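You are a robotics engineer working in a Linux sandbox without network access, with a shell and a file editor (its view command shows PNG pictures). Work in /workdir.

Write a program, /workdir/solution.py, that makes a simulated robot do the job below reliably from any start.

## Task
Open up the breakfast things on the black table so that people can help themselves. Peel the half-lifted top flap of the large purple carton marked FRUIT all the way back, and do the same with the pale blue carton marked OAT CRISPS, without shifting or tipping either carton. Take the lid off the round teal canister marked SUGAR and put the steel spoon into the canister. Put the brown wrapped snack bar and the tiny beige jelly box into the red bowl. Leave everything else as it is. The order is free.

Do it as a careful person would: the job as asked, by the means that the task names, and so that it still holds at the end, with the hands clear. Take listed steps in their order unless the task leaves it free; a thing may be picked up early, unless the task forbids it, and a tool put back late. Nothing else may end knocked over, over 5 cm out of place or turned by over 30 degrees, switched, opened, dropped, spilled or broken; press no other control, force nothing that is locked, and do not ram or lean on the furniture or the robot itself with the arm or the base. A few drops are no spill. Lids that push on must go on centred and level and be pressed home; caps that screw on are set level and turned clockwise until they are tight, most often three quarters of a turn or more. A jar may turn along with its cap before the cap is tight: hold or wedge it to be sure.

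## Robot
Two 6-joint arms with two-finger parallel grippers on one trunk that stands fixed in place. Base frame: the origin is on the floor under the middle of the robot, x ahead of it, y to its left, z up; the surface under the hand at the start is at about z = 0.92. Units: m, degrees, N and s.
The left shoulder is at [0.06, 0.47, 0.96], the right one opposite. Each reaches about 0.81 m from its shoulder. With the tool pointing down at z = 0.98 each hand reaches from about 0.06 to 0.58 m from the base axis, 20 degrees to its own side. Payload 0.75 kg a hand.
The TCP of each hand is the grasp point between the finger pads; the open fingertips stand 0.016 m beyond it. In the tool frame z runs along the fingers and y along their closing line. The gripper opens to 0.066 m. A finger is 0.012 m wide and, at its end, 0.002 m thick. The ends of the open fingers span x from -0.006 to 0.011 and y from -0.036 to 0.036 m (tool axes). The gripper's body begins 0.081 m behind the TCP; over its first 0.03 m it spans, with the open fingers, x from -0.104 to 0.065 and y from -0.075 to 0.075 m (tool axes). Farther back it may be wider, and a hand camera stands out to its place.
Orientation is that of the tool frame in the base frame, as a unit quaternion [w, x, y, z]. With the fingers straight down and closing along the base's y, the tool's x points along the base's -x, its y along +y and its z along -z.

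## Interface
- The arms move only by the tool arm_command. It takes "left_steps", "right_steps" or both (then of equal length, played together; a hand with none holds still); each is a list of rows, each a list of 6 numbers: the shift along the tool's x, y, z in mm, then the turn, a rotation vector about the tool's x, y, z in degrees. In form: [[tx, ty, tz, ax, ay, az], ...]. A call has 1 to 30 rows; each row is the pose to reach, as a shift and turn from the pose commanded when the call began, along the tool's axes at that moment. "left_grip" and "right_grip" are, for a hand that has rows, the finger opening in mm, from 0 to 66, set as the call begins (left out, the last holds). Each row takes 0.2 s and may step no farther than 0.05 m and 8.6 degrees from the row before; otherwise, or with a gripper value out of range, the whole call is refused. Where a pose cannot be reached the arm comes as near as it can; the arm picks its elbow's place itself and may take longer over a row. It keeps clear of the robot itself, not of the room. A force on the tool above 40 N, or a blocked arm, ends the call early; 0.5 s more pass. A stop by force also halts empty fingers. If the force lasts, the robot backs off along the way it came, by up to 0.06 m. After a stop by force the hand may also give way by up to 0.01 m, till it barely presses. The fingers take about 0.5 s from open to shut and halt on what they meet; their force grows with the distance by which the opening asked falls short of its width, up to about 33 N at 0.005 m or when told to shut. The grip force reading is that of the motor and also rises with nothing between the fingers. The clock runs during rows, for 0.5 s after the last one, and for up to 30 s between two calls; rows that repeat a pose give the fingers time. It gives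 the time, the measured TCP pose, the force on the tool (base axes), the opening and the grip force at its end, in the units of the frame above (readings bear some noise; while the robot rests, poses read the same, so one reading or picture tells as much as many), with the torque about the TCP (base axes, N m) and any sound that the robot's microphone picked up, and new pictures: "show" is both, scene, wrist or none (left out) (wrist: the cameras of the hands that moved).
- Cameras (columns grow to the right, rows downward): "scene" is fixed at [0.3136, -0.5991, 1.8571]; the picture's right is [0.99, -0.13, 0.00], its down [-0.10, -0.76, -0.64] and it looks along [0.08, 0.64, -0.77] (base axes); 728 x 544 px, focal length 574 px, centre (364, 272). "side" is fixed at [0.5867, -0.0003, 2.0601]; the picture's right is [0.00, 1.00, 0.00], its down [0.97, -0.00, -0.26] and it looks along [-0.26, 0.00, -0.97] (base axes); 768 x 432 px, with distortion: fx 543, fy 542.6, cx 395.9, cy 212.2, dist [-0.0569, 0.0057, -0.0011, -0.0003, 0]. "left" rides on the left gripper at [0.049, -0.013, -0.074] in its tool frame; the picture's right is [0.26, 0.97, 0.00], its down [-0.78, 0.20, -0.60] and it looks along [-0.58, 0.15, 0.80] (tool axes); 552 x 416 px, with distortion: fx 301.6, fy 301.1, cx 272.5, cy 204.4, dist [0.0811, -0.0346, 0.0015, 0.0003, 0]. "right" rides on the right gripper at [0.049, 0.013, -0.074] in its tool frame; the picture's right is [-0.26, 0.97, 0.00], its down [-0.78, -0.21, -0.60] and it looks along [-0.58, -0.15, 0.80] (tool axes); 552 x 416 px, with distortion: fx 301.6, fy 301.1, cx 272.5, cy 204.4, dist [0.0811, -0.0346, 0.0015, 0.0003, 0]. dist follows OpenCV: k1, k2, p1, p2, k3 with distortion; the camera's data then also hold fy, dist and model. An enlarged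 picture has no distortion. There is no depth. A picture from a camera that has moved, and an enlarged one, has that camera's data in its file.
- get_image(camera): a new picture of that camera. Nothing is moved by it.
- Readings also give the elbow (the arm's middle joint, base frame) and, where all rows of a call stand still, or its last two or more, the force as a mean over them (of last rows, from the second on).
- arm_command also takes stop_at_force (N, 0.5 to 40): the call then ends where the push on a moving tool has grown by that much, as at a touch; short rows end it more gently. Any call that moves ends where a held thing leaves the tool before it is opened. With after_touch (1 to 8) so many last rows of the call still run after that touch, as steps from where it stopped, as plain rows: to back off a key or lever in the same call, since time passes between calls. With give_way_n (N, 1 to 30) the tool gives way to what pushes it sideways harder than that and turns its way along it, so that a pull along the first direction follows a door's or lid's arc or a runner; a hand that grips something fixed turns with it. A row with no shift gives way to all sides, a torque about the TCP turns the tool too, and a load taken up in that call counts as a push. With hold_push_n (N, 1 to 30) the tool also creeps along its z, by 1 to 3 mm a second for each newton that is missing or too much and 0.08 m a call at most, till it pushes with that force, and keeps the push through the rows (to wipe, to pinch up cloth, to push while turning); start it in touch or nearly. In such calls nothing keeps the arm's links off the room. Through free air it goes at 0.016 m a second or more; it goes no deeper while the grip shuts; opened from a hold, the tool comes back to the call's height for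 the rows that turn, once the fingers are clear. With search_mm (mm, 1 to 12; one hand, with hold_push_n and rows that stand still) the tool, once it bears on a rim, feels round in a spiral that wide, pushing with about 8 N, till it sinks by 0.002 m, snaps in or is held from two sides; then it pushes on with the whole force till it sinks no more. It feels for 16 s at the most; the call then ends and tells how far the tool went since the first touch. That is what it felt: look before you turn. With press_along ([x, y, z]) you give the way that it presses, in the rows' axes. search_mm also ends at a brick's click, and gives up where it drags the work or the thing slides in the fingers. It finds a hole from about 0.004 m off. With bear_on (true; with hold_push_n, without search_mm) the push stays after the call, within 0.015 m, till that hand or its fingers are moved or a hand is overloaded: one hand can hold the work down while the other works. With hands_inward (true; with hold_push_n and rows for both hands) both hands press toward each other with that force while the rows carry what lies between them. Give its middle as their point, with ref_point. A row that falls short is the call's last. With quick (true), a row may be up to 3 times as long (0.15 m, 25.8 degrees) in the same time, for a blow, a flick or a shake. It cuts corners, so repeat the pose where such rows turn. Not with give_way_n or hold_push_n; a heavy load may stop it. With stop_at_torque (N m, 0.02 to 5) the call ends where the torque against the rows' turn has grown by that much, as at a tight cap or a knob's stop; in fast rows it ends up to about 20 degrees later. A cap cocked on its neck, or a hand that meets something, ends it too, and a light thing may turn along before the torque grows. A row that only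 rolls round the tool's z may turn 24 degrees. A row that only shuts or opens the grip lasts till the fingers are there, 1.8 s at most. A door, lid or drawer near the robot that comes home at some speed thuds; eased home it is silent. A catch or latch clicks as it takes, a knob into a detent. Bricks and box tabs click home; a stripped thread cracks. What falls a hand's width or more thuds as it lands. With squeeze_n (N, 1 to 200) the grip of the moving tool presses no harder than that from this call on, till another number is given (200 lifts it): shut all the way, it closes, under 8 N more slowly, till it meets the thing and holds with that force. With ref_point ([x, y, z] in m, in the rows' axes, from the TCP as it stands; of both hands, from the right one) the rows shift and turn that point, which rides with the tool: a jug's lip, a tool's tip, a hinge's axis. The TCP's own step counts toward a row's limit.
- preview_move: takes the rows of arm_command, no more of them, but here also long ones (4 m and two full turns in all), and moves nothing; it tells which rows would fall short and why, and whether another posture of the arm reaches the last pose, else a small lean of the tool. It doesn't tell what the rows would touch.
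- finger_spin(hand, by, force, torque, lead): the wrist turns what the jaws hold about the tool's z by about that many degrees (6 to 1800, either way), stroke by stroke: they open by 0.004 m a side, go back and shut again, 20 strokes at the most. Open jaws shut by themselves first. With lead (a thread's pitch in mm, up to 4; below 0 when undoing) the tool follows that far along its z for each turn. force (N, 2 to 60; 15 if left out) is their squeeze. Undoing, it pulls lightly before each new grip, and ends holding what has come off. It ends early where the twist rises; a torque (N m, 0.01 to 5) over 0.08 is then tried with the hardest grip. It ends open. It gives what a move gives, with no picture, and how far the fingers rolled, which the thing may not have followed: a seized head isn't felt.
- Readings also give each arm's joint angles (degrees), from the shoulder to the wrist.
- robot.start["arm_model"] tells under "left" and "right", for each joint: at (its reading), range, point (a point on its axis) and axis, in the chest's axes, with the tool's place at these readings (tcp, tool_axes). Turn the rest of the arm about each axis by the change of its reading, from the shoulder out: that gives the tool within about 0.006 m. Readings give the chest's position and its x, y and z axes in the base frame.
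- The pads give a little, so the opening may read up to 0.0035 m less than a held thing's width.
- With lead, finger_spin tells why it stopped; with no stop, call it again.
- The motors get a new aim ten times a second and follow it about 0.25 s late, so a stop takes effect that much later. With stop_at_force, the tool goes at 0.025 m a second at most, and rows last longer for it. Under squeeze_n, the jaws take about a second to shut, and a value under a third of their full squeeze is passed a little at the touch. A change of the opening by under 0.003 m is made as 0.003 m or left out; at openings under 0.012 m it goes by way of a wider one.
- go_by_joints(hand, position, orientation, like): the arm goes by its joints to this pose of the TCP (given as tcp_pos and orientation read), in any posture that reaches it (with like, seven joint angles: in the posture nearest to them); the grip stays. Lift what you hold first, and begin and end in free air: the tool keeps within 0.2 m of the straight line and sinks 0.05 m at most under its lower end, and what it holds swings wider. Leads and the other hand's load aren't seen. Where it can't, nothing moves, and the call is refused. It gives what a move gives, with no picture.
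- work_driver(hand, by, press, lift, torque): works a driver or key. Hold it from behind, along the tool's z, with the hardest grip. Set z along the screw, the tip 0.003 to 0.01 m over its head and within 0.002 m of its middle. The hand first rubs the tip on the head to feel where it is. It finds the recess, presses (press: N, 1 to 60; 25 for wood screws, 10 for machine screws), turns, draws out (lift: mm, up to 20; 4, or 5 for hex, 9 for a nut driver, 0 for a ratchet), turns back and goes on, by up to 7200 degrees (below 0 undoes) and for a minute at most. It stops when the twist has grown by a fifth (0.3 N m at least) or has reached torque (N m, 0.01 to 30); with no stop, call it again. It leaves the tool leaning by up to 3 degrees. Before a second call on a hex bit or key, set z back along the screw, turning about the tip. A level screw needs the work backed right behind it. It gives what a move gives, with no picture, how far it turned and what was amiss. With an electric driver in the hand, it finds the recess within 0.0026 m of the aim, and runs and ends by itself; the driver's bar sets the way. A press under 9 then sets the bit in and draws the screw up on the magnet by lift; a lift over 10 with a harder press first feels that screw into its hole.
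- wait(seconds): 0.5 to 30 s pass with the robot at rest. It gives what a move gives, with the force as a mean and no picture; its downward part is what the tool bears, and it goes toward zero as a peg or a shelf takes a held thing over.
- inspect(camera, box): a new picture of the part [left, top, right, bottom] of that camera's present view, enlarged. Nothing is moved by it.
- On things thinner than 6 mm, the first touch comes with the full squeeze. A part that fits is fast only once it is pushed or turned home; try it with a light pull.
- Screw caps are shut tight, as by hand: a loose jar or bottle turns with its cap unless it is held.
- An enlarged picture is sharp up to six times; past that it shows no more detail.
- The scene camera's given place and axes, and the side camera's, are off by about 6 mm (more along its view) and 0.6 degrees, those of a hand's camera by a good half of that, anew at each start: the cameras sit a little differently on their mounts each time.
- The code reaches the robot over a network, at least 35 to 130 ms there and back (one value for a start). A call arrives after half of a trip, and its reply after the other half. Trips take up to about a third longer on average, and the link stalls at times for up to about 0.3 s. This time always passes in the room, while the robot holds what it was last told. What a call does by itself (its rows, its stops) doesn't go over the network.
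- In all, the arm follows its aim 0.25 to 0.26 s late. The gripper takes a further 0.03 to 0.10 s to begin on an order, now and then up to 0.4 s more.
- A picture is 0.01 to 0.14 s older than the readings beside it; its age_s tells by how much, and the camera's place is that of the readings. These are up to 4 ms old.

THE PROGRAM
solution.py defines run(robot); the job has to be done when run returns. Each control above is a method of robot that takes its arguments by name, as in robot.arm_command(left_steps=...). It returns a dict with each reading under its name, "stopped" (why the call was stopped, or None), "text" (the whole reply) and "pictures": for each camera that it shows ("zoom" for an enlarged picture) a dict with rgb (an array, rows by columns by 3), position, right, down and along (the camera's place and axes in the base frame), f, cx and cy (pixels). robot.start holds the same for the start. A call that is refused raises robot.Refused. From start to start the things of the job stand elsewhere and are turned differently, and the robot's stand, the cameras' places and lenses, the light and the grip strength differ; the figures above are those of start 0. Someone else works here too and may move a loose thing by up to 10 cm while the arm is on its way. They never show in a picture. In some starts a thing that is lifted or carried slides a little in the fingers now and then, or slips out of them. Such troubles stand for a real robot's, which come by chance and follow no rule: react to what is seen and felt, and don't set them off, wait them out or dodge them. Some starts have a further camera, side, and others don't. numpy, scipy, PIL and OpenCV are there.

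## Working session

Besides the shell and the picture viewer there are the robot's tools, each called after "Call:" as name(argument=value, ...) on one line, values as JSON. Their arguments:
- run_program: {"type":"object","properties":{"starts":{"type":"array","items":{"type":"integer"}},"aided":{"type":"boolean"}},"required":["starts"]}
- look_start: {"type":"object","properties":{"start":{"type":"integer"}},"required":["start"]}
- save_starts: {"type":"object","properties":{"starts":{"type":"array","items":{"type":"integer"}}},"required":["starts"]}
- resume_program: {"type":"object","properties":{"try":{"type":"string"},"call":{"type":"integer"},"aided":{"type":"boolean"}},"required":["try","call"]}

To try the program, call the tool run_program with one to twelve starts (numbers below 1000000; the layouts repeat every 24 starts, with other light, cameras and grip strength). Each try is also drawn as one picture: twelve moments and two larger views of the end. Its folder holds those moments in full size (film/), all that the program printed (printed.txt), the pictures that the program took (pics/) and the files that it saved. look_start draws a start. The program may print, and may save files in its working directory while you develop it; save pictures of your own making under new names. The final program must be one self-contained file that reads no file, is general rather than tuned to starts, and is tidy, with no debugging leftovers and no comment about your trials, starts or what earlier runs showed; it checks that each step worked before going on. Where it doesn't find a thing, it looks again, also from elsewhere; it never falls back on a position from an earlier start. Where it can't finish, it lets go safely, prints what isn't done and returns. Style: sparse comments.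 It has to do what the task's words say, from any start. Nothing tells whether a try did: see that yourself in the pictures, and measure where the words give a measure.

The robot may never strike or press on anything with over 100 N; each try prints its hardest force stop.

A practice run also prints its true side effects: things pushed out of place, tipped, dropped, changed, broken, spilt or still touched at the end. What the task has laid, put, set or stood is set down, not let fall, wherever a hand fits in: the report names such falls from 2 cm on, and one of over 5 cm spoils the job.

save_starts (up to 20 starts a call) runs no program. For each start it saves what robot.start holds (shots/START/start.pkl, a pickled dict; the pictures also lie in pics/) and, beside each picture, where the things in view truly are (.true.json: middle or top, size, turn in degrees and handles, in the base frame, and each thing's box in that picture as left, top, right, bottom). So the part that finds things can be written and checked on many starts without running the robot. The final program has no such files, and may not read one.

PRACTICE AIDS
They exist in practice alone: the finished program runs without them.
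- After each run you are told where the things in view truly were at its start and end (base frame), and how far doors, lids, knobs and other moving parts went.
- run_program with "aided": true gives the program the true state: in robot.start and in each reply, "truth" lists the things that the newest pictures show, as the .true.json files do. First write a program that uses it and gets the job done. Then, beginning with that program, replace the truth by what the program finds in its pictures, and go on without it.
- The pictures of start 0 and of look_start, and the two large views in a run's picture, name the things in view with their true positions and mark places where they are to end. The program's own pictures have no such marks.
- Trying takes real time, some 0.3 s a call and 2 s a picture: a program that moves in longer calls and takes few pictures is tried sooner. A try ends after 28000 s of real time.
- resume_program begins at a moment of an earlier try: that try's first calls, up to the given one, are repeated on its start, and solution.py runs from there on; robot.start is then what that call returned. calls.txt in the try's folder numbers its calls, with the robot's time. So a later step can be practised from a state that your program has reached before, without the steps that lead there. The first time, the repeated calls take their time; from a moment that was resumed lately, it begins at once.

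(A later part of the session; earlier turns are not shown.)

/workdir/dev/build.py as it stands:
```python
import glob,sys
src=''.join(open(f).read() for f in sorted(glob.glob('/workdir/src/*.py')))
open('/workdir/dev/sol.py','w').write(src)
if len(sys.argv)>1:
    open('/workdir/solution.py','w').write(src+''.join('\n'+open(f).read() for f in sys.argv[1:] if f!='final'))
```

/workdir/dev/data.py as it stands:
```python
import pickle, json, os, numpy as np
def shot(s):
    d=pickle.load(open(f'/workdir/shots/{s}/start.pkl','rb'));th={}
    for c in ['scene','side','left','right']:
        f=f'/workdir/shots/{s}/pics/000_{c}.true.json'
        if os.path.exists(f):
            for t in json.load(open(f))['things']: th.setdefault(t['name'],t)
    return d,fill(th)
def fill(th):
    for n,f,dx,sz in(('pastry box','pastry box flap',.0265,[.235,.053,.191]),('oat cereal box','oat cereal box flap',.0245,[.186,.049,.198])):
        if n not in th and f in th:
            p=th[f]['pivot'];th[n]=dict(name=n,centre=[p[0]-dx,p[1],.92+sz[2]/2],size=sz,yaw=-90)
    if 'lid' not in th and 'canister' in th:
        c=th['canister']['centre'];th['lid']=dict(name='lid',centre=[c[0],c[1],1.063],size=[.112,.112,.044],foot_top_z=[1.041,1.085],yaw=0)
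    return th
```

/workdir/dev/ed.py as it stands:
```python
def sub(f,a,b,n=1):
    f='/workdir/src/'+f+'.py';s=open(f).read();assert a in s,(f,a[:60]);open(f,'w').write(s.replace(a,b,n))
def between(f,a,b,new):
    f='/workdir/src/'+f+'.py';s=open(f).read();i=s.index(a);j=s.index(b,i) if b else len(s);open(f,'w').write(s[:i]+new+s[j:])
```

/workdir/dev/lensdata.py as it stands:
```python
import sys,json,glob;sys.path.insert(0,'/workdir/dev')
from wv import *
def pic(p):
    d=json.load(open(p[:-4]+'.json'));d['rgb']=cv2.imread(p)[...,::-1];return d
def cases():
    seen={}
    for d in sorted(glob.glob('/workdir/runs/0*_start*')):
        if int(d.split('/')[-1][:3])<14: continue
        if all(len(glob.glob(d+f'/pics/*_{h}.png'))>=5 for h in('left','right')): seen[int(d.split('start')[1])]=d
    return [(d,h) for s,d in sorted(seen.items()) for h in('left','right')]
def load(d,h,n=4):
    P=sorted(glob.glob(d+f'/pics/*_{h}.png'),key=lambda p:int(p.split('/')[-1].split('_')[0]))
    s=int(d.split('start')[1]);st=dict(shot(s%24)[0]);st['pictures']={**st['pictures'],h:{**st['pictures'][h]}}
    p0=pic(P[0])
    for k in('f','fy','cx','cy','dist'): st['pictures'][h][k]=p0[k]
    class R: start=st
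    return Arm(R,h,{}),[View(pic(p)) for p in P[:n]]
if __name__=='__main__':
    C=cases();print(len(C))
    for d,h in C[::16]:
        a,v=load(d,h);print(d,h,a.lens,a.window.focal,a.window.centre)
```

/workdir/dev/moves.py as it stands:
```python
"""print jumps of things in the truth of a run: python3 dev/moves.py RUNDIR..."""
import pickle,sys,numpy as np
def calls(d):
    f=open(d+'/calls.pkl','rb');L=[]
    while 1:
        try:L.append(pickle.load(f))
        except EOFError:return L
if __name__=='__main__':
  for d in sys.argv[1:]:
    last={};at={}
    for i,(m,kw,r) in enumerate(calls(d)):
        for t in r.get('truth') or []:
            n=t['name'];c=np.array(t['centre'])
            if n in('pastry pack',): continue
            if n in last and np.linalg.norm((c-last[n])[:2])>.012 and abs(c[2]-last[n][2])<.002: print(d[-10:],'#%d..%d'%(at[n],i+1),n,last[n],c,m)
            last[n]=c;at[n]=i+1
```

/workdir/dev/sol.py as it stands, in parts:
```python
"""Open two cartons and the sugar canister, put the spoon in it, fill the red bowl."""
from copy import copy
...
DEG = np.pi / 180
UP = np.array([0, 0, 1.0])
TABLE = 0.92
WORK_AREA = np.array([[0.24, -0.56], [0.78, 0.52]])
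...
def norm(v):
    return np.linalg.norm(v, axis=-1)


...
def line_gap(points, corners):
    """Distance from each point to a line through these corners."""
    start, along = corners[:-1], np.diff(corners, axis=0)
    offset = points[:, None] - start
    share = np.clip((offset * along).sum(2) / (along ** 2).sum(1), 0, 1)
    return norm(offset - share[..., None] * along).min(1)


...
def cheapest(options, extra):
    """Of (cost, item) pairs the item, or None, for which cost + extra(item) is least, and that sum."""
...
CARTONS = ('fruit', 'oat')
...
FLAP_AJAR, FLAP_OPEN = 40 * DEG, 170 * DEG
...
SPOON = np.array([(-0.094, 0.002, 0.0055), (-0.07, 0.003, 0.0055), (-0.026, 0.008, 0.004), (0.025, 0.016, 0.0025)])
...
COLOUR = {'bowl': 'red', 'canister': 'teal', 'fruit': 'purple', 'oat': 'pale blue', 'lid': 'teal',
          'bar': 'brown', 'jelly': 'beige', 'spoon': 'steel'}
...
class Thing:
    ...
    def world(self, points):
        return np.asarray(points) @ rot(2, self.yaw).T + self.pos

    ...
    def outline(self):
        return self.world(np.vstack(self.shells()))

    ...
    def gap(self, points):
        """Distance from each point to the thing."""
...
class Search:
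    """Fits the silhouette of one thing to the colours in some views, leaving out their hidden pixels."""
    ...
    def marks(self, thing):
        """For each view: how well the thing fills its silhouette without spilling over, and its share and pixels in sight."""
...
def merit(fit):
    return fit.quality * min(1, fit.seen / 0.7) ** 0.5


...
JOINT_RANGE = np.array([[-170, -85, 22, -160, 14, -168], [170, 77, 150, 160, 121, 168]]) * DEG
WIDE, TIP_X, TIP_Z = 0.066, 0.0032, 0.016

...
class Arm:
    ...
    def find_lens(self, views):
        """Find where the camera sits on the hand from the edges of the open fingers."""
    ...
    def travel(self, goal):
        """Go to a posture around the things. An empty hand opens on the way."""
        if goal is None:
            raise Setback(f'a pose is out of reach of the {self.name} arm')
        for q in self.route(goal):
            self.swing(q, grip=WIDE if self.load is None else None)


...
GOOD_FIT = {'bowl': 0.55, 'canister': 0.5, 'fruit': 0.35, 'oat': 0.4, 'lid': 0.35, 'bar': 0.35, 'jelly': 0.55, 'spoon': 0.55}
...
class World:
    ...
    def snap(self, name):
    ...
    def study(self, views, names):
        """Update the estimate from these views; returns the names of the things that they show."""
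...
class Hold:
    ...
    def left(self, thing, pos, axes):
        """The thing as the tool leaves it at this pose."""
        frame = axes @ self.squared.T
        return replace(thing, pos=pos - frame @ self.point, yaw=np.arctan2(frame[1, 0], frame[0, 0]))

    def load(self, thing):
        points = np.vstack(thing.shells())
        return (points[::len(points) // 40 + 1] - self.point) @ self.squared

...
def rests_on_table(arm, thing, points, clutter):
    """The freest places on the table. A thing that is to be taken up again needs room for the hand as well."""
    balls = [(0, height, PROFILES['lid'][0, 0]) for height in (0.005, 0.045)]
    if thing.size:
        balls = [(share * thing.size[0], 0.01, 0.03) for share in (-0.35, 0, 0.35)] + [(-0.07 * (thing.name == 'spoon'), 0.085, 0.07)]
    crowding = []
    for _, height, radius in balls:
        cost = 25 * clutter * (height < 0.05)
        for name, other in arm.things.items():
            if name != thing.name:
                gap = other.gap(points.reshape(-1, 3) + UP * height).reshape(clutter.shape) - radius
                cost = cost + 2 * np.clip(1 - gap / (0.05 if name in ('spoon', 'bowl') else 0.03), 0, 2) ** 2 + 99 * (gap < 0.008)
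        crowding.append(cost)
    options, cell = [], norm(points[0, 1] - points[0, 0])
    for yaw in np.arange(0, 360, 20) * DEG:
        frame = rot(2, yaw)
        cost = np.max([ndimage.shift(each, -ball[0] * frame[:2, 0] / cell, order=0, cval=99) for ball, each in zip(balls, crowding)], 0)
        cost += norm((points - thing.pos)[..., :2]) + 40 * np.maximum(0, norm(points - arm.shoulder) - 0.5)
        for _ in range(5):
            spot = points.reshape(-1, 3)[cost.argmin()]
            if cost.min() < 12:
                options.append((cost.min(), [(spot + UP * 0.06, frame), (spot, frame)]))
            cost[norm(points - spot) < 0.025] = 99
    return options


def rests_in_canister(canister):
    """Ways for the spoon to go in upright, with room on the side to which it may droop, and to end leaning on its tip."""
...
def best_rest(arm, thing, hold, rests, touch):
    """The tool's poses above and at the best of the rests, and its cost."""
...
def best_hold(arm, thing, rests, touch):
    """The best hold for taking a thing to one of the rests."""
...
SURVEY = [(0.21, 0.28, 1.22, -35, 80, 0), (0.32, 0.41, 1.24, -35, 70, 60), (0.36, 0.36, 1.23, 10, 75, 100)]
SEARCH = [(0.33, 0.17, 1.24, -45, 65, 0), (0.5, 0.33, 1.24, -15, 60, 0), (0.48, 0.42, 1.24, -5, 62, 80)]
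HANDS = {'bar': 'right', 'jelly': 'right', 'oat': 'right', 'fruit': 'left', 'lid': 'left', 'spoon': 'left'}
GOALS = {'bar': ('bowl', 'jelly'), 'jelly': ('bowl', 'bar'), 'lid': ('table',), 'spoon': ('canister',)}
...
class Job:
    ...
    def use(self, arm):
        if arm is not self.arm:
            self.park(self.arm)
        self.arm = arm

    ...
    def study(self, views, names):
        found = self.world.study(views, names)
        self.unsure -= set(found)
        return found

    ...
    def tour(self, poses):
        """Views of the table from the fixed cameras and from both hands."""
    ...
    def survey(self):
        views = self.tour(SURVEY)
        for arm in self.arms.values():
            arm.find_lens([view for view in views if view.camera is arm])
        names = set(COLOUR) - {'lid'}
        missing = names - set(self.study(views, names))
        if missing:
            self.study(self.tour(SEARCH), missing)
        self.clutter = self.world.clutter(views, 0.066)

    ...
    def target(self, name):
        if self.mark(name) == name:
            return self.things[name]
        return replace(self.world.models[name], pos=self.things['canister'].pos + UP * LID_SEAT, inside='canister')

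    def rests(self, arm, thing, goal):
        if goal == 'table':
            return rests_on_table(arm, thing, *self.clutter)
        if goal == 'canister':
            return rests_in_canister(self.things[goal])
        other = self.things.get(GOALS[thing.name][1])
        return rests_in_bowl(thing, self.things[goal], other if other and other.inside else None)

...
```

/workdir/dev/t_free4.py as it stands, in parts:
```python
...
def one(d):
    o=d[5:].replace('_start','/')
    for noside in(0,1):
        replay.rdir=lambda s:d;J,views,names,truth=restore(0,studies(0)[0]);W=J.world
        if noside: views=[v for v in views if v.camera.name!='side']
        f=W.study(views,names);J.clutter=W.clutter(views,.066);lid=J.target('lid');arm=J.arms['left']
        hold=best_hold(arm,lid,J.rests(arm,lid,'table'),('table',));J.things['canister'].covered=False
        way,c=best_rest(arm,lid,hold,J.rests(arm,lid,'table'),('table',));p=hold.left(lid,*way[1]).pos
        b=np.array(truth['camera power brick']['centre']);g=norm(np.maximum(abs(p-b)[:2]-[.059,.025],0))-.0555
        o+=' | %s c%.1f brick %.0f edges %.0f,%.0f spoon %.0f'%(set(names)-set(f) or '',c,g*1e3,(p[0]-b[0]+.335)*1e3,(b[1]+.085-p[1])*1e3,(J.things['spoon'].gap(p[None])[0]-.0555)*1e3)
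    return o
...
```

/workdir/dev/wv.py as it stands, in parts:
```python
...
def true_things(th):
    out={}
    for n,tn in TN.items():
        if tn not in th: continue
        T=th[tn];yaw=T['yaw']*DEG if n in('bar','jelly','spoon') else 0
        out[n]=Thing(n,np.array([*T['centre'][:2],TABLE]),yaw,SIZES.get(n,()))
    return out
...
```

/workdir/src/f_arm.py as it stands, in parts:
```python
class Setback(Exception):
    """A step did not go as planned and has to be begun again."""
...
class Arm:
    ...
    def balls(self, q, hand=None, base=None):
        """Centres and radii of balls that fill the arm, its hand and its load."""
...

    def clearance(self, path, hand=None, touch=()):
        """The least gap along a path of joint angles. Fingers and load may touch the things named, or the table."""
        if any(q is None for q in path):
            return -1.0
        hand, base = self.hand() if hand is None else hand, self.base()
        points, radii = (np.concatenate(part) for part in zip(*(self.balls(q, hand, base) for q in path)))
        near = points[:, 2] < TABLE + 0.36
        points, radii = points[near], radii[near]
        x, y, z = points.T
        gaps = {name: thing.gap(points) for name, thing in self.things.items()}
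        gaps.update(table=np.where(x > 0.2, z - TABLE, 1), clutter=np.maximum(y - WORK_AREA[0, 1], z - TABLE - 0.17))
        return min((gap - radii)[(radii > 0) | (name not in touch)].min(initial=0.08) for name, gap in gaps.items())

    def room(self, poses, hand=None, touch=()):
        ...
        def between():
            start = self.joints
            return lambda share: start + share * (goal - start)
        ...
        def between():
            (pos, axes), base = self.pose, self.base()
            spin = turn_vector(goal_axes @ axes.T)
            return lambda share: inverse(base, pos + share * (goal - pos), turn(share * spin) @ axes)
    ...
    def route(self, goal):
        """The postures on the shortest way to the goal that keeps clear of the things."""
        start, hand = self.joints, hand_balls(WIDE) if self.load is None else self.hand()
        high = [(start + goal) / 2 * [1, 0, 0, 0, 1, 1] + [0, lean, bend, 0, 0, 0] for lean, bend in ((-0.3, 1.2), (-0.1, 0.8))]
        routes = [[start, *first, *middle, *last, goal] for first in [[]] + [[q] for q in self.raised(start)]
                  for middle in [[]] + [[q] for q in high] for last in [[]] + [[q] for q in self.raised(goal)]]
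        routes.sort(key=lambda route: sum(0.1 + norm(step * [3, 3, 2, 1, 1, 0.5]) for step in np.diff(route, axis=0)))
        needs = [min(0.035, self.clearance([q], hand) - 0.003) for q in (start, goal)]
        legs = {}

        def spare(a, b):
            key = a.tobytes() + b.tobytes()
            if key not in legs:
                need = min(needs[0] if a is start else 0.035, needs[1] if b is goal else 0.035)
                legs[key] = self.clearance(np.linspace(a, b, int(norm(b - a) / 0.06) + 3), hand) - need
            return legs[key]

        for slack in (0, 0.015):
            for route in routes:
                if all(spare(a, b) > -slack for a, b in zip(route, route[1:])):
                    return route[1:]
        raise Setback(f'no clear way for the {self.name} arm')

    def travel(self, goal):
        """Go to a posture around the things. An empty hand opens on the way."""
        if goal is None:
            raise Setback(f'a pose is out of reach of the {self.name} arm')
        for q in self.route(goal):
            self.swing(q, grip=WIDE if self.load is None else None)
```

View /workdir/view/m.png

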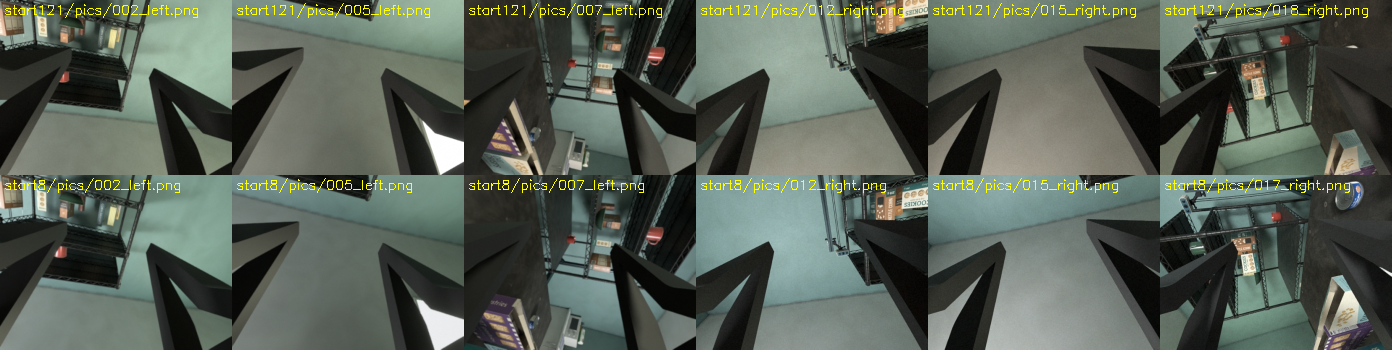

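```bash
cd /workdir && python3 - <<'EOF'
import sys;sys.path.insert(0,'/workdir/dev')
from ed import *
sub('i_job','''        views = self.tour(SURVEY)
        for arm in self.arms.values():
            arm.find_lens([view for view in views if view.camera is arm])
''','''        plain = []
        for arm in self.arms.values():
            self.use(arm)
            arm.travel(UPWARD)
            plain.append(self.world.snap(arm.name))
        views = self.tour(SURVEY)
        for arm in self.arms.values():
            arm.find_lens([view for view in plain + views if view.camera is arm])
''')
sub('i_job','''HANDS = {''','''UPWARD = np.array([0, -30, 75, 0, 30, 0]) * DEG  # the fingers show best against the ceiling
HANDS = {''')
EOF
python3 dev/build.py; cat > /tmp/t.py <<'EOF'
import sys;sys.path.insert(0,'/workdir/dev')
from lensdata import *
for s,o in((121,'036_start121'),(8,'020_start8')):
    for h in('left','right'):
        a,up=load(f'/workdir/runs/037_start{s}',h);_,sv=load('/workdir/runs/'+o,h);out=[pickle.load(open(f'/tmp/lens/{o}_{h}.pkl','rb'))[2]*1000]
        for V in([up[2]],sv[1:4],[up[2]]+sv[1:4]):
            a.error[:]=0;a.find_lens(V);out.append(a.error[12:]*1000)
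        print(s,h,*out)
EOF
OMP_NUM_THREADS=1 python3 /tmp/t.py
```

```text
121 left [ 1.1  1.7 -2.8] [ 1.1  1.7 -2.8] [ 1.1  1.7 -3. ] [ 1.1  1.7 -2.8]
121 right [-2.1  0.4  1.9] [-2.1  0.4  1.7] [-2.1  0.4  1.4] [-2.1  0.4  1.5]
8 left [ 0.7  4.7 -2. ] [ 0.9  4.7 -2.4] [ 0.8  4.7 -2.5] [ 0.8  4.7 -2.3]
8 right [-1.9 -2.2 -1.1] [-2.1 -2.3 -0.7] [-1.9 -2.3 -1.6] [-1.9 -2.3 -1.6]
```

```bash
cd /workdir && python3 - <<'EOF'
import sys;sys.path.insert(0,'/workdir/dev')
from ed import *
sub('f_arm','''    def clearance(self, path, hand=None, touch=()):
        """The least gap along a path of joint angles. Fingers and load may touch the things named, or the table."""
        if any(q is None for q in path):
            return -1.0
        hand, base = self.hand() if hand is None else hand, self.base()
        points, radii = (np.concatenate(part) for part in zip(*(self.balls(q, hand, base) for q in path)))
        near = points[:, 2] < TABLE + 0.36
        points, radii = points[near], radii[near]
        x, y, z = points.T
        gaps = {name: thing.gap(points) for name, thing in self.things.items()}
        gaps.update(table=np.where(x > 0.2, z - TABLE, 1), clutter=np.maximum(y - WORK_AREA[0, 1], z - TABLE - 0.17))
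        return min((gap - radii)[(radii > 0) | (name not in touch)].min(initial=0.08) for name, gap in gaps.items())
''','''    def gaps(self, path, hand=None, touch=()):
        """The least gap at each posture of a path. Fingers and load may touch the things named, or the table."""
        hand, base = self.hand() if hand is None else hand, self.base()
        points, radii = (np.array(part) for part in zip(*(self.balls(q, hand, base) for q in path)))
        near, least = points[..., 2] < TABLE + 0.36, np.ones(radii.shape)
        points, radii = points[near], radii[near]
        x, y, z = points.T
        gaps = {name: thing.gap(points) for name, thing in self.things.items()}
        gaps.update(table=np.where(x > 0.2, z - TABLE, 1), clutter=np.maximum(y - WORK_AREA[0, 1], z - TABLE - 0.17))
        least[near] = np.min([np.where((radii > 0) | (name not in touch), gap - radii, 1) for name, gap in gaps.items()], axis=0)
        return least.min(1, initial=0.08)

    def clearance(self, path, hand=None, touch=()):
        return -1.0 if any(q is None for q in path) else self.gaps(path, hand, touch).min()
''')
between('f_arm','''        routes.sort(key=''','''    def travel(''','''        ends, legs = self.gaps([start, goal], hand), {}

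        def narrowness(a, b):
            key = a.tobytes() + b.tobytes()
            if key not in legs:
                length = norm((b - a) * JOINT_SCALE)
                gaps = self.gaps(np.linspace(a, b, int(length / 0.09) + 3), hand)
                least = min(0.012, *ends[[a is start, b is goal]], 1) - 0.006
                legs[key] = np.inf if gaps.min() < least else 4 * length * np.mean(np.maximum(0, (0.04 - gaps) / 0.018) ** 3)
            return legs[key]

        route, _ = cheapest([((0.1 + norm(np.diff(route, axis=0) * JOINT_SCALE)).sum(), route) for route in routes],
                            lambda route: sum(map(narrowness, route, route[1:])))
        if route is None:
            raise Setback(f'no clear way for the {self.name} arm')
        return route[1:]

''')
sub('f_arm','"""The postures on the shortest way to the goal that keeps clear of the things."""','"""The postures on a short way to the goal that keeps well clear of the things."""')
sub('e_kinematics','''WIDE, TIP_X''','''JOINT_SCALE = np.array([3, 3, 2, 1, 1, 0.5])
WIDE, TIP_X''')
sub('h_plan','''        return (points[::len(points) // 40 + 1] - self.point) @ self.squared''','''        points = points[::len(points) // 60 + 1]
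        return (np.vstack([points, points * [0.5, 0.5, 1]]) - self.point) @ self.squared''')
EOF
cat dev/ed.py; sed -n '/def route/,/def travel/p' src/f_arm.py
```

```text
def sub(f,a,b,n=1):
    f='/workdir/src/'+f+'.py';s=open(f).read();assert a in s,(f,a[:60]);open(f,'w').write(s.replace(a,b,n))
def between(f,a,b,new):
    f='/workdir/src/'+f+'.py';s=open(f).read();i=s.index(a);j=s.index(b,i) if b else len(s);open(f,'w').write(s[:i]+new+s[j:])
    def route(self, goal):
        """The postures on a short way to the goal that keeps well clear of the things."""
        start, hand = self.joints, hand_balls(WIDE) if self.load is None else self.hand()
        high = [(start + goal) / 2 * [1, 0, 0, 0, 1, 1] + [0, lean, bend, 0, 0, 0] for lean, bend in ((-0.3, 1.2), (-0.1, 0.8))]
        routes = [[start, *first, *middle, *last, goal] for first in [[]] + [[q] for q in self.raised(start)]
                  for middle in [[]] + [[q] for q in high] for last in [[]] + [[q] for q in self.raised(goal)]]
        ends, legs = self.gaps([start, goal], hand), {}

        def narrowness(a, b):
            key = a.tobytes() + b.tobytes()
            if key not in legs:
                length = norm((b - a) * JOINT_SCALE)
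                gaps = self.gaps(np.linspace(a, b, int(length / 0.09) + 3), hand)
                least = min(0.012, *ends[[a is start, b is goal]], 1) - 0.006
                legs[key] = np.inf if gaps.min() < least else 4 * length * np.mean(np.maximum(0, (0.04 - gaps) / 0.018) ** 3)
            return legs[key]

        route, _ = cheapest([((0.1 + norm(np.diff(route, axis=0) * JOINT_SCALE)).sum(), route) for route in routes],
                            lambda route: sum(map(narrowness, route, route[1:])))
        if route is None:
            raise Setback(f'no clear way for the {self.name} arm')
        return route[1:]

    def travel(self, goal):
```

```bash
cd /workdir && python3 - <<'EOF'
import sys;sys.path.insert(0,'/workdir/dev')
from ed import *
sub('h_plan','''for height in (0.005, 0.045)]''','''for height in (0.005, 0.045, 0.2)]''')
sub('h_plan','''        cost = 25 * clutter * (height < 0.05)
        for name, other in arm.things.items():
            if name != thing.name:
                gap = other.gap(points.reshape(-1, 3) + UP * height).reshape(clutter.shape) - radius
                cost = cost + 2 * np.clip(1 - gap / (0.05 if name in ('spoon', 'bowl') else 0.03), 0, 2) ** 2 + 99 * (gap < 0.008)
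''','''        cost, centres = 25 * clutter * (height < 0.05), points.reshape(-1, 3) + UP * height
        for name, other in arm.things.items():
            if name != thing.name:
                gap = other.gap(centres)
                if name == 'spoon':  # the fingers need room on both sides of its handle
                    gap = np.minimum(gap, line_gap(centres, other.world([(-0.055, 0, 0.01), (-0.02, 0, 0.01)])) - 0.028)
                gap = gap.reshape(clutter.shape) - radius
                cost = cost + 2 * np.clip(1 - gap / (0.05 if name == 'bowl' else 0.03), 0, 2) ** 2 + 99 * (gap < 0.008)
''')
EOF
python3 dev/build.py; cat > dev/t_all.py <<'EOF'
"""survey + lid plan + spoon plan from the saved pictures of every start run so far"""
from lensdata import *
from multiprocessing import Pool
import os
def survey(d):
    s=int(d.split('start')[1]);st,th=shot(s%24);st=dict(st);key=lambda p:int(p.split('/')[-1].split('_')[0])
    P={c:sorted(glob.glob(d+f'/pics/*_{c}.png'),key=key) for c in('scene','side','left','right')}
    st['pictures']={c:pic(P[c][0]) if c in('scene','side') else {**st['pictures'][c],'rgb':pic(P[c][0])['rgb']} for c in P if P[c]}
    class R:
        start=st
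        def get_image(self,camera): return dict(pictures={camera:pic(self.next)})
    r=R();J=Job(r);W=J.world;views=[];plain=[];up=int(d.split('/')[-1][:3])>37
    for c in st['pictures']:
        if c in W.arms and up: r.next=P[c][1];plain.append(W.snap(c))
        for p in P[c][1+up:4+up] if c in W.arms else P[c][1:2]: r.next=p;views.append(W.snap(c))
    views.sort(key=lambda v:v.camera.name in W.arms)
    for a in W.arms.values(): a.find_lens([v for v in plain+views if v.camera is a])
    names=set(COLOUR)-{'lid'};f=W.study(views,names);J.clutter=W.clutter(views,.066)
    return J,th,names-set(f)
def one(d):
    f='/tmp/sv/'+d.split('/')[-1]
    if os.path.exists(f):
        things,clutter,err,miss=pickle.load(open(f,'rb'));st,th=shot(int(d.split('start')[1])%24)
        class R: start=st
        J=Job(R);J.things.update(things);J.clutter=clutter
        for h in err: J.arms[h].error=err[h]
    else:
        J,th,miss=survey(d);pickle.dump((J.things,J.clutter,{h:a.error for h,a in J.arms.items()},miss),open(f,'wb'))
    T=true_things(th);e=max(norm(t.pos-T[n].pos) for n,t in J.things.items() if n in T)
    for n in CARTONS: J.things[n].flap=FLAP_OPEN
    for n in('bar','jelly'): J.things.pop(n,None)
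    lid=J.target('lid');arm=J.arms['left'];o='%-9s%s e%2.0f '%(d[14:].replace('_start','/'),miss or '',e*1e3)
    hold=best_hold(arm,lid,J.rests(arm,lid,'table'),('table',));J.things['canister'].covered=False
    if hold is None: return o+'NO LID PLAN'
    way,c=best_rest(arm,lid,hold,J.rests(arm,lid,'table'),('table',));lid=J.things['lid']=replace(hold.left(lid,*way[1]),inside='');p=lid.pos
    b=np.array(th['camera power brick']['centre']);g=norm(np.maximum(abs(p-b)[:2]-[.059,.025],0))-.0555
    ok=best_hold(arm,J.things['spoon'],rests_in_canister(J.things['canister']),('canister',))
    return o+'%.2f,%.2f c%4.1f br%3.0f ed%3.0f,%3.0f sp%3.0f %s'%(*p[:2],c,g*1e3,(p[0]-b[0]+.335)*1e3,(b[1]+.085-p[1])*1e3,(J.things['spoon'].gap(p[None])[0]-.0555)*1e3,'' if ok else 'NO SPOON')
if __name__=='__main__':
    os.makedirs('/tmp/sv',exist_ok=True)
    D=sorted({d for d,h in cases()},key=lambda d:int(d.split('start')[1])%24)
    for o in Pool(2).imap(one,D): print(o,flush=True)
EOF
cd dev && time OMP_NUM_THREADS=1 python3 t_all.py
```

```text
036/120   e 4 0.44,0.39 c 4.8 br 40 ed180, 80 sp 17 multiprocessing.pool.RemoteTraceback: 
"""
Traceback (most recent call last):
  File "/workdir/dev/t_all.py", line 37, in one
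    ok=best_hold(arm,J.things['spoon'],rests_in_canister(J.things['canister']),('canister',))
                     ~~~~~~~~^^^^^^^^^
KeyError: 'spoon'
"""

The above exception was the direct cause of the following exception:

Traceback (most recent call last):
  File "/workdir/dev/t_all.py", line 42, in <module>
    for o in Pool(2).imap(one,D): print(o,flush=True)
             ~~~~~~~~~~~~^^^^^^^
KeyError: 'spoon'

real	0m20.899s
user	0m40.718s
sys	0m0.334s
```

```bash
cd /workdir/dev && sed -i "s/    for n in CARTONS: J.things\[n\].flap=FLAP_OPEN/    for n in miss: J.things[n]=T[n]\n    for n in CARTONS: J.things[n].flap=FLAP_OPEN/" t_all.py && time OMP_NUM_THREADS=1 python3 t_all.py
```

```text
036/120   e 4 0.44,0.39 c 4.8 br 40 ed180, 80 sp 17 
027/72   {'spoon', 'jelly'} e168 0.43,0.40 c 4.7 br 50 ed170, 70 sp 22 
022/24    e 3 0.38,0.41 c 5.6 br100 ed120, 60 sp 20 
016/0     e 4 0.41,0.40 c 5.3 br 70 ed150, 70 sp 18 
023/49    e 4 0.44,0.31 c 0.7 br123 ed180,260 sp 38 
016/1     e 4 0.44,0.30 c 0.5 br131 ed180,270 sp 44 
022/25    e 4 0.49,0.40 c 1.5 br 20 ed230,170 sp 18 
036/121   e 3 0.44,0.32 c 0.7 br114 ed180,250 sp 32 
023/50    e 5 0.35,0.48 c 0.6 br130 ed 90, 90 sp 27 
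035/122   e 5 0.35,0.28 c 0.6 br203 ed 90,290 sp 20 
020/2     e 7 0.35,0.25 c 0.6 br225 ed 90,320 sp 22 
022/27    e 4 0.36,0.38 c 0.9 br120 ed100, 90 sp 23 
035/123   e 4 0.35,0.39 c 0.6 br130 ed 90, 80 sp 34 
024/75    e 4 0.36,0.39 c 0.7 br120 ed100, 80 sp 33 
017/3     e 3 0.36,0.39 c 0.6 br120 ed100, 80 sp 31 
023/52    e 3 0.36,0.37 c 0.4 br120 ed100,100 sp 34 
016/4     e 4 0.36,0.37 c 0.5 br120 ed100,100 sp 34 
028/100   e 3 0.36,0.37 c 0.4 br120 ed100,100 sp 33 
023/53    e 3 0.37,0.29 c 0.5 br182 ed110,280 sp 32 
028/101   e 4 0.39,0.30 c 0.5 br161 ed130,270 sp 40 
017/5     e 4 0.37,0.29 c 0.4 br182 ed110,280 sp 32 
023/54    e 4 0.51,0.35 c 0.5 br 78 ed200,220 sp 40 
028/102   e 5 0.41,0.36 c 0.5 br147 ed100,210 sp 40 
017/6     e 5 0.44,0.35 c 0.5 br127 ed130,220 sp 32 
028/103   e 4 0.37,0.24 c 0.4 br149 ed110,230 sp 38 
020/7    {'jelly'} e 4 0.36,0.24 c 0.4 br158 ed100,230 sp 37 
023/55    e 5 0.36,0.24 c 0.4 br158 ed100,230 sp 38 
024/80    e 3 0.36,0.26 c 0.5 br211 ed100,310 sp 41 
020/8     e 2 0.36,0.26 c 0.4 br211 ed100,310 sp 42 
028/104   e 3 0.36,0.26 c 0.4 br211 ed100,310 sp 43 
023/57    e 7 0.49,0.38 c 0.5 br130 ed230,290 sp 41 
028/105   e 7 0.49,0.38 c 0.6 br130 ed230,290 sp 41 
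028/106   e 6 0.42,0.37 c 0.5 br 91 ed160,200 sp 38 
017/10    e 6 0.47,0.35 c 0.5 br 73 ed210,220 sp 38 
024/82    e 7 0.37,0.39 c 0.6 br125 ed110,180 sp 35 
028/107   e 4 0.41,0.29 c 0.4 br122 ed100,130 sp 38 
021/11    e 3 0.40,0.28 c 0.5 br133 ed 90,140 sp 34 
021/12    e 3 0.51,0.33 c 0.6 br 55 ed200,190 sp 39 
029/108   e 4 0.54,0.33 c 0.9 br 37 ed230,190 sp 67 
028/109   e 6 0.48,0.30 c 2.1 br 27 ed220,170 sp 10 
021/13    e 7 0.48,0.30 c 2.1 br 27 ed220,170 sp 10 
032/110   e 5 0.44,0.33 c 0.6 br 90 ed130, 90 sp 22 
023/62    e 5 0.44,0.33 c 0.6 br 90 ed130, 90 sp 23 
028/111   e 3 0.44,0.41 c 0.6 br 53 ed180,160 sp 41 
021/15    e 4 0.42,0.40 c 0.6 br 75 ed160,170 sp 37 
035/112   e 2 0.46,0.29 c 0.4 br 48 ed200,180 sp 36 
021/16    e 3 0.46,0.29 c 0.4 br 48 ed200,180 sp 37 
035/113   e 5 0.41,0.40 c 0.5 br121 ed100,120 sp 32 
022/17    e 5 0.40,0.39 c 0.5 br132 ed 90,130 sp 30 
035/114   e 6 0.38,0.37 c 0.5 br100 ed120,100 sp 30 
022/18    e 4 0.36,0.38 c 0.5 br120 ed100, 90 sp 38 
035/115   e 4 0.36,0.24 c 0.4 br310 ed100,430 sp 33 
022/19    e 3 0.50,0.43 c 0.6 br 79 ed240,240 sp 40 
036/116   e 2 0.46,0.34 c 0.5 br 87 ed200,230 sp 33 
022/44    e19 0.47,0.35 c 0.6 br 73 ed210,220 sp 31 
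020/20    e 4 0.46,0.34 c 0.5 br 87 ed200,230 sp 31 
021/21    e 4 0.44,0.34 c 1.1 br 90 ed130, 80 sp 22 
035/117   e 4 0.45,0.34 c 1.2 br 80 ed140, 80 sp 29 
035/118   e 2 0.36,0.37 c 0.4 br120 ed100,100 sp 30 
020/22    e 3 0.36,0.37 c 0.4 br120 ed100,100 sp 31 
022/23   {'spoon'} e 3 0.36,0.28 c 0.5 br120 ed100, 90 sp 26 
035/119   e 2 0.36,0.28 c 0.5 br120 ed100, 90 sp 29 
real	7m36.205s
user	14m57.266s
sys	0m2.423s
```

```bash
cd /workdir; for r in 020_start7 022_start23 022_start44; do grep -h study runs/$r/dev.txt | head -2 | sed 's/piv\[[^]]*\]//g' | cut -c1-330; done; python3 dev/build.py final; time OMP_NUM_THREADS=1 python3 dev/dry.py 2>&1 | cut -c1-150
```

```text
  study15 ['spoon', 'canister', 'fruit', 'bar', 'bowl', 'jelly', 'oat'] found ['bowl', 'canister', 'fruit', 'oat', 'bar', 'spoon'] :: bowl 2,-1/0 | canister 2,-2/0 | fruit 1,-2/-0 fl39(40)  | oat 2,0/0 fl40(40)  | bar 4,1/0 | jelly? | spoon 2,-2/0 cpu8.0
  study31 ['jelly'] found ['jelly'] :: jelly 0,2/0 cpu1.8
  study15 ['bar', 'fruit', 'spoon', 'jelly', 'canister', 'bowl', 'oat'] found ['bowl', 'canister', 'fruit', 'oat', 'bar', 'jelly', 'spoon'] :: bowl 2,1/0 | canister 1,0/0 | fruit 0,-2/-0 fl39(40)  | oat 1,1/-0 fl39(40)  | bar 2,2/0 | jelly 1,2/-0 | spoon 2,-2/-0 cpu6.5
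  study17 ['bowl', 'canister', 'fruit', 'oat', 'bar', 'jelly', 'spoon'] found ['bowl', 'canister', 'fruit', 'oat', 'bar', 'jelly', 'spoon'] :: bowl 2,1/0 | canister 2,0/0 | fruit 0,-1/-0 fl39(40)  | oat 1,1/-0 fl39(40)  | bar 0,3/0 | jelly 1,2/0 | spoon 3,-2/-0 cpu0.5
  study15 ['canister', 'spoon', 'oat', 'fruit', 'bar', 'jelly', 'bowl'] found ['bowl', 'canister', 'fruit', 'oat', 'bar', 'jelly', 'spoon'] :: bowl 3,4/0 | canister 3,2/0 | fruit 3,1/-0 fl39(40)  | oat 3,3/-0 fl39(40)  | bar 4,5/0 | jelly 2,4/-1 | spoon 9,10/0 cpu6.0
  study17 ['bowl', 'canister', 'fruit', 'oat', 'bar', 'jelly', 'spoon'] found ['bowl', 'canister', 'fruit', 'oat', 'bar', 'jelly', 'spoon'] :: bowl 3,4/0 | canister 3,3/0 | fruit 3,1/-0 fl39(40)  | oat 4,3/-0 fl39(40)  | bar 4,5/0 | jelly 2,4/-1 | spoon 9,8/0 cpu1.7
L0 calls 254 rows 1060 pics 99 t15 All done.
L1 calls 251 rows 1036 pics 99 t8 All done.
L2 calls 253 rows 1040 pics 99 t8 All done.
L3 calls 253 rows 1073 pics 99 t13 All done.
L4 calls 252 rows 1041 pics 99 t9 All done.
L5 calls 256 rows 1071 pics 99 t15 All done.
L6 calls 253 rows 1058 pics 99 t12 All done.
L7 calls 257 rows 1064 pics 99 t7 All done.
L8 calls 256 rows 1089 pics 99 t15 All done.
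L9 calls 256 rows 1107 pics 99 t9 All done.
L10 calls 257 rows 1119 pics 99 t17 All done.
L11 calls 253 rows 1058 pics 99 t13 All done.
L12 calls 254 rows 1041 pics 99 t9 All done.
L13 calls 257 rows 1070 pics 99 t14 All done.
L14 calls 252 rows 1061 pics 99 t7 All done.
L15 calls 261 rows 1145 pics 99 t18 All done.
L16 calls 256 rows 1074 pics 99 t14 All done.
L17 calls 252 rows 1059 pics 99 t7 All done.
L18 calls 258 rows 1099 pics 99 t10 All done.
L19 calls 258 rows 1078 pics 99 t12 All done.
L20 calls 252 rows 1036 pics 99 t12 All done.
L21 calls 293 rows 1266 pics 108 t18 All done.
L22 calls 253 rows 1047 pics 99 t22 All done.
L23 calls 257 rows 1083 pics 99 t11 All done.
real	2m28.702s
user	4m52.144s
sys	0m2.029s
```

```bash
cd /workdir && cat > /tmp/t.py <<'EOF'
import sys;sys.path.insert(0,'/workdir/dev')
from t_all import *
Q={}
for f in sorted(glob.glob('/tmp/sv/*')):
    T=pickle.load(open(f,'rb'))[0]
    for n,t in T.items(): Q.setdefault(n,[]).append((round(float(merit(t)),2),f[8:].replace('_start','/')))
for n in('spoon','jelly','bar','oat'): print(n,GOOD_FIT[n]+.05,sorted(Q[n])[:7],np.median([q for q,_ in Q[n]]))
any0=Search.anywhere
def anywhere(s):
    f=any0(s)
    if s.thing.name in('spoon',): print(f.name,f.pos,f.yaw/DEG,f.quality,f.seen,'\n',s.marks(f).T)
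    return f
Search.anywhere=anywhere
for r in('022_start23','022_start44'):
    J,th,m=survey('/workdir/runs/'+r);print(th['spoon']['centre'],th['spoon']['yaw'],J.things.get('spoon'))
EOF
OMP_NUM_THREADS=1 python3 /tmp/t.py
```

```text
spoon 0.6000000000000001 [(0.66, '024/80'), (0.68, '035/114'), (0.7, '020/8'), (0.7, '022/44'), (0.73, '036/116'), (0.74, '028/104'), (0.75, '016/0')] 0.84
jelly 0.6000000000000001 [(0.64, '023/55'), (0.66, '035/122'), (0.7, '023/50'), (0.7, '028/103'), (0.72, '023/49'), (0.74, '028/101'), (0.74, '028/107')] 0.89
bar 0.39999999999999997 [(0.46, '027/72'), (0.49, '028/102'), (0.5, '020/7'), (0.51, '023/54'), (0.53, '023/55'), (0.54, '017/3'), (0.54, '017/6')] 0.64
oat 0.45 [(0.64, '016/4'), (0.64, '023/55'), (0.65, '020/7'), (0.67, '022/23'), (0.67, '028/102'), (0.68, '021/21'), (0.68, '023/52')] 0.71
spoon [0.37 0.17 0.92] 23.983943151126354 0.5899895013617882 1.0 
 [[   0.55    0.91    0.31    0.74    0.74    0.83    0.06    0.03]
 [   0.09    1.      1.      0.81    0.68    0.2     0.42    0.27]
 [  42.    631.   1301.    794.    918.    146.    127.    131.  ]]
[0.369, 0.174, 0.929] 23.0 None
spoon [0.33 0.25 0.92] 62.56225322921506 0.7027070140707455 1.0 
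 [[   0.3     0.43    0.92    0.97    0.71    0.      0.34    0.1 ]
 [   0.88    1.      1.      0.91    0.77    0.      0.55    0.37]
 [ 391.    515.   1977.   1646.   1722.      0.    130.    146.  ]]
[0.314, 0.237, 0.929] 63.0 Thing(name='spoon', pos=array([0.33, 0.25, 0.92]), yaw=np.float64(1.1017322273506387), size=(0.189, 0.039, 0.018), flap=np.float64(0.6981317007977318), covered=True, with_spoon=False, inside='', quality=np.float64(0.7027070140707455), seen=np.float64(1.0))
```

```bash
cd /workdir && python3 dev/moves.py $(ls -d runs/0[1-3]*_start* | while read d; do [ -f $d/calls.pkl ] && echo $d; done) 2>/dev/null | grep -v -E "flap|oat|pastry" | awk '{k=$3 $5 $6 $7 $8; if(!(k in s)){s[k]=1;print}}' | cut -c1-120 | head -50
```

```text
014_start0 #19..20 snack bar [ 0.341 -0.225  0.931] [ 0.357 -0.285  0.931] arm_command
014_start0 #20..21 snack bar [ 0.357 -0.285  0.931] [ 0.364 -0.313  0.931] arm_command
016_start1 #17..18 snack bar [ 0.37  -0.167  0.931] [ 0.4   -0.175  0.931] arm_command
016_start1 #18..19 snack bar [ 0.4   -0.175  0.931] [ 0.418 -0.18   0.931] get_image
016_start1 #20..21 snack bar [ 0.427 -0.183  0.931] [ 0.454 -0.19   0.931] arm_command
016_start3 #101..102 jelly box [ 0.586 -0.27   0.945] [ 0.584 -0.29   0.945] arm_command
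020_start2 #67..68 jelly box [ 0.566 -0.304  0.945] [ 0.518 -0.3    0.945] arm_command
20_start20 #400..401 spoon [0.314 0.237 0.929] [0.352 0.189 0.929] arm_command
20_start22 #412..413 spoon [0.41  0.274 0.929] [0.42  0.265 0.929] arm_command
020_start7 #374..375 spoon [0.425 0.13  0.929] [0.423 0.105 0.929] arm_command
020_start8 #73..74 jelly box [ 0.41  -0.389  0.945] [ 0.451 -0.358  0.945] arm_command
21_start13 #266..267 lid [0.49  0.306 0.944] [0.49  0.292 0.944] arm_command
22_start18 #70..71 jelly box [ 0.551 -0.311  0.945] [ 0.563 -0.292  0.945] arm_command
22_start18 #71..72 jelly box [ 0.563 -0.292  0.945] [ 0.58  -0.261  0.945] get_image
22_start18 #73..74 jelly box [ 0.581 -0.259  0.945] [ 0.592 -0.24   0.945] get_image
23_start55 #309..310 spoon [0.425 0.13  0.929] [0.423 0.107 0.929] arm_command
23_start57 #308..309 spoon [0.41  0.3   0.929] [0.419 0.308 0.929] arm_command
23_start57 #315..316 spoon [0.452 0.295 1.175] [0.434 0.152 1.174] arm_command
23_start57 #316..317 spoon [0.434 0.152 1.174] [0.375 0.101 1.174] arm_command
24_start75 #417..418 spoon [0.401 0.288 0.929] [0.38  0.238 0.929] arm_command
24_start80 #90..91 jelly box [ 0.411 -0.389  0.945] [ 0.386 -0.395  0.945] arm_command
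24_start80 #91..92 jelly box [ 0.386 -0.395  0.945] [ 0.359 -0.403  0.945] get_image
24_start80 #93..94 jelly box [ 0.357 -0.403  0.945] [ 0.317 -0.414  0.945] arm_command
25_start72 #72..73 lid [0.383 0.168 1.135] [0.42  0.394 1.135] arm_command
25_start75 #86..87 lid [0.362 0.392 0.946] [0.358 0.38  0.946] arm_command
0_start108 #24..25 spoon [0.379 0.319 0.929] [0.411 0.266 0.929] arm_command
0_start108 #25..26 spoon [0.411 0.266 0.929] [0.418 0.252 0.929] arm_command
032_start3 #74..75 spoon [0.401 0.288 0.929] [0.364 0.319 0.929] arm_command
3_start110 #107..108 spoon [0.388 0.103 1.235] [0.375 0.102 1.235] arm_command
34_start10 #74..75 spoon [0.342 0.276 0.929] [0.38  0.239 0.929] arm_command
6_start120 #73..74 jelly box [ 0.565 -0.3    0.945] [ 0.617 -0.327  0.945] arm_command
6_start120 #74..75 jelly box [ 0.617 -0.327  0.945] [ 0.648 -0.343  0.945] arm_command
```

```bash
cd /workdir && cat > dev/t_mc.py <<'EOF'
"""python3 dev/t_mc.py NAME N : is there a plan after NAME is moved 5-10 cm?"""
from t_all import *
import time
NAME,N=sys.argv[1],int(sys.argv[2])
def setup(f):
    things,clutter,err,miss=pickle.load(open(f,'rb'));s=int(f.split('start')[1])%24;st,th=shot(s)
    class R: start=st
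    J=Job(R);J.things.update(true_things(th));J.clutter=clutter;J.use=lambda arm:setattr(J,'arm',arm)
    return J,th,s
def how(J,name):
    for goal,arm in product(dict.fromkeys([GOALS[name],('table',)]),sorted(J.arms.values(),key=lambda a:a.name!=HANDS[name])):
        if best_hold(arm,J.target(name),J.rests(arm,J.target(name),goal[0]),goal): return goal[0][0]+arm.name[0]
    return '--'
def one(f):
    J,th,s=setup(f);rng=np.random.default_rng(s);out=[];b=np.array(th['camera power brick']['centre'])
    if NAME=='spoon':
        for n in CARTONS: J.things[n].flap=FLAP_OPEN
        for n in('bar','jelly'): J.things.pop(n)
        lid=J.target('lid');arm=J.arms['left'];hold=best_hold(arm,lid,J.rests(arm,lid,'table'),('table',));J.things['canister'].covered=False
        way,c=best_rest(arm,lid,hold,J.rests(arm,lid,'table'),('table',));J.things['lid']=replace(hold.left(lid,*way[1]),inside='')
    t0=J.things[NAME]
    for _ in range(N):
        for _ in range(500):
            a=rng.uniform(0,7);t=replace(t0,pos=t0.pos+rng.uniform(.05,.1)*np.array([np.cos(a),np.sin(a),0]));P=t.outline();P=np.vstack([P,(P+t.pos)/2])
            if t.pos[0]>b[0]-.335+.04 and t.pos[1]<b[1]+.04 and min(o.gap(P).min() for n,o in J.things.items() if n!=NAME)>.008 and norm(P-b).min()>.05: break
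        J.things[NAME]=t;c=time.process_time();r=how(J,NAME);c=time.process_time()-c
        if r=='--' and NAME=='spoon':
            lid=J.things.pop('lid');r+='(%s)'%how(J,NAME);J.things['lid']=lid
        if r[0]=='-': r+='%.3f,%.3f,%.0f'%(*t.pos[:2],t.yaw/DEG)
        out.append(r+('/%.0fs'%c if c>15 else ''))
    return 'L%d '%s+' '.join(out)
if __name__=='__main__':
    F={int(f.split('start')[1])%24:f for f in sorted(glob.glob('/tmp/sv/*')) if '027' not in f}
    for o in Pool(2).imap(one,[F[k] for k in sorted(F)]): print(o,flush=True)
EOF
cd dev && time OMP_NUM_THREADS=1 python3 t_mc.py spoon 8
```

```text
L0 --(tl)0.327,0.263,164 --(tl)0.422,0.271,164 cl cl --(tl)0.366,0.270,164 --(tl)0.418,0.306,164 --(tl)0.316,0.260,164 --(tl)0.350,0.255,164
L1 cl cl cl cl cl cl cl cl
L2 tl/24s cl cl cl cl cl cl cl
L3 cl cl cl cl cl cl cl cl
L4 cl cl --(cl)0.407,0.299,11 cl cl cl cl cl
L5 cl tl/21s cl tl tl cl tl tl/23s
L6 cl cl tl cl cl cl cl --(cl)0.456,0.276,-5
L7 cl cl cl cl cl cl cl cl
L8 tl tl tl/17s tl/25s tl/25s tl/16s tl/20s cl
L9 tl/16s cl cl cl cl tl/18s cl cl
L10 --(cl)0.397,0.300,158 cl cl cl cl tl/22s tl/18s cl
L11 cl cl cl cl cl --(--)0.473,0.125,24 cl cl
L12 cl cl cl tl cl cl cl cl
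L13 cl cl cl/21s cl tl/22s cl cl cl
L14 cl cl cl cl cl cl cl cl
L15 --(--)0.417,0.197,-170 cl/19s cl cl cl tl cl cl
L16 cl cl tl/21s tl/17s cl cl cl tl/22s
L17 cl cl cl cl cl cl cl cl
Still running in the background as job /tmp/bash_jobs.1000/e6e5742473aa (pid 13842).
```

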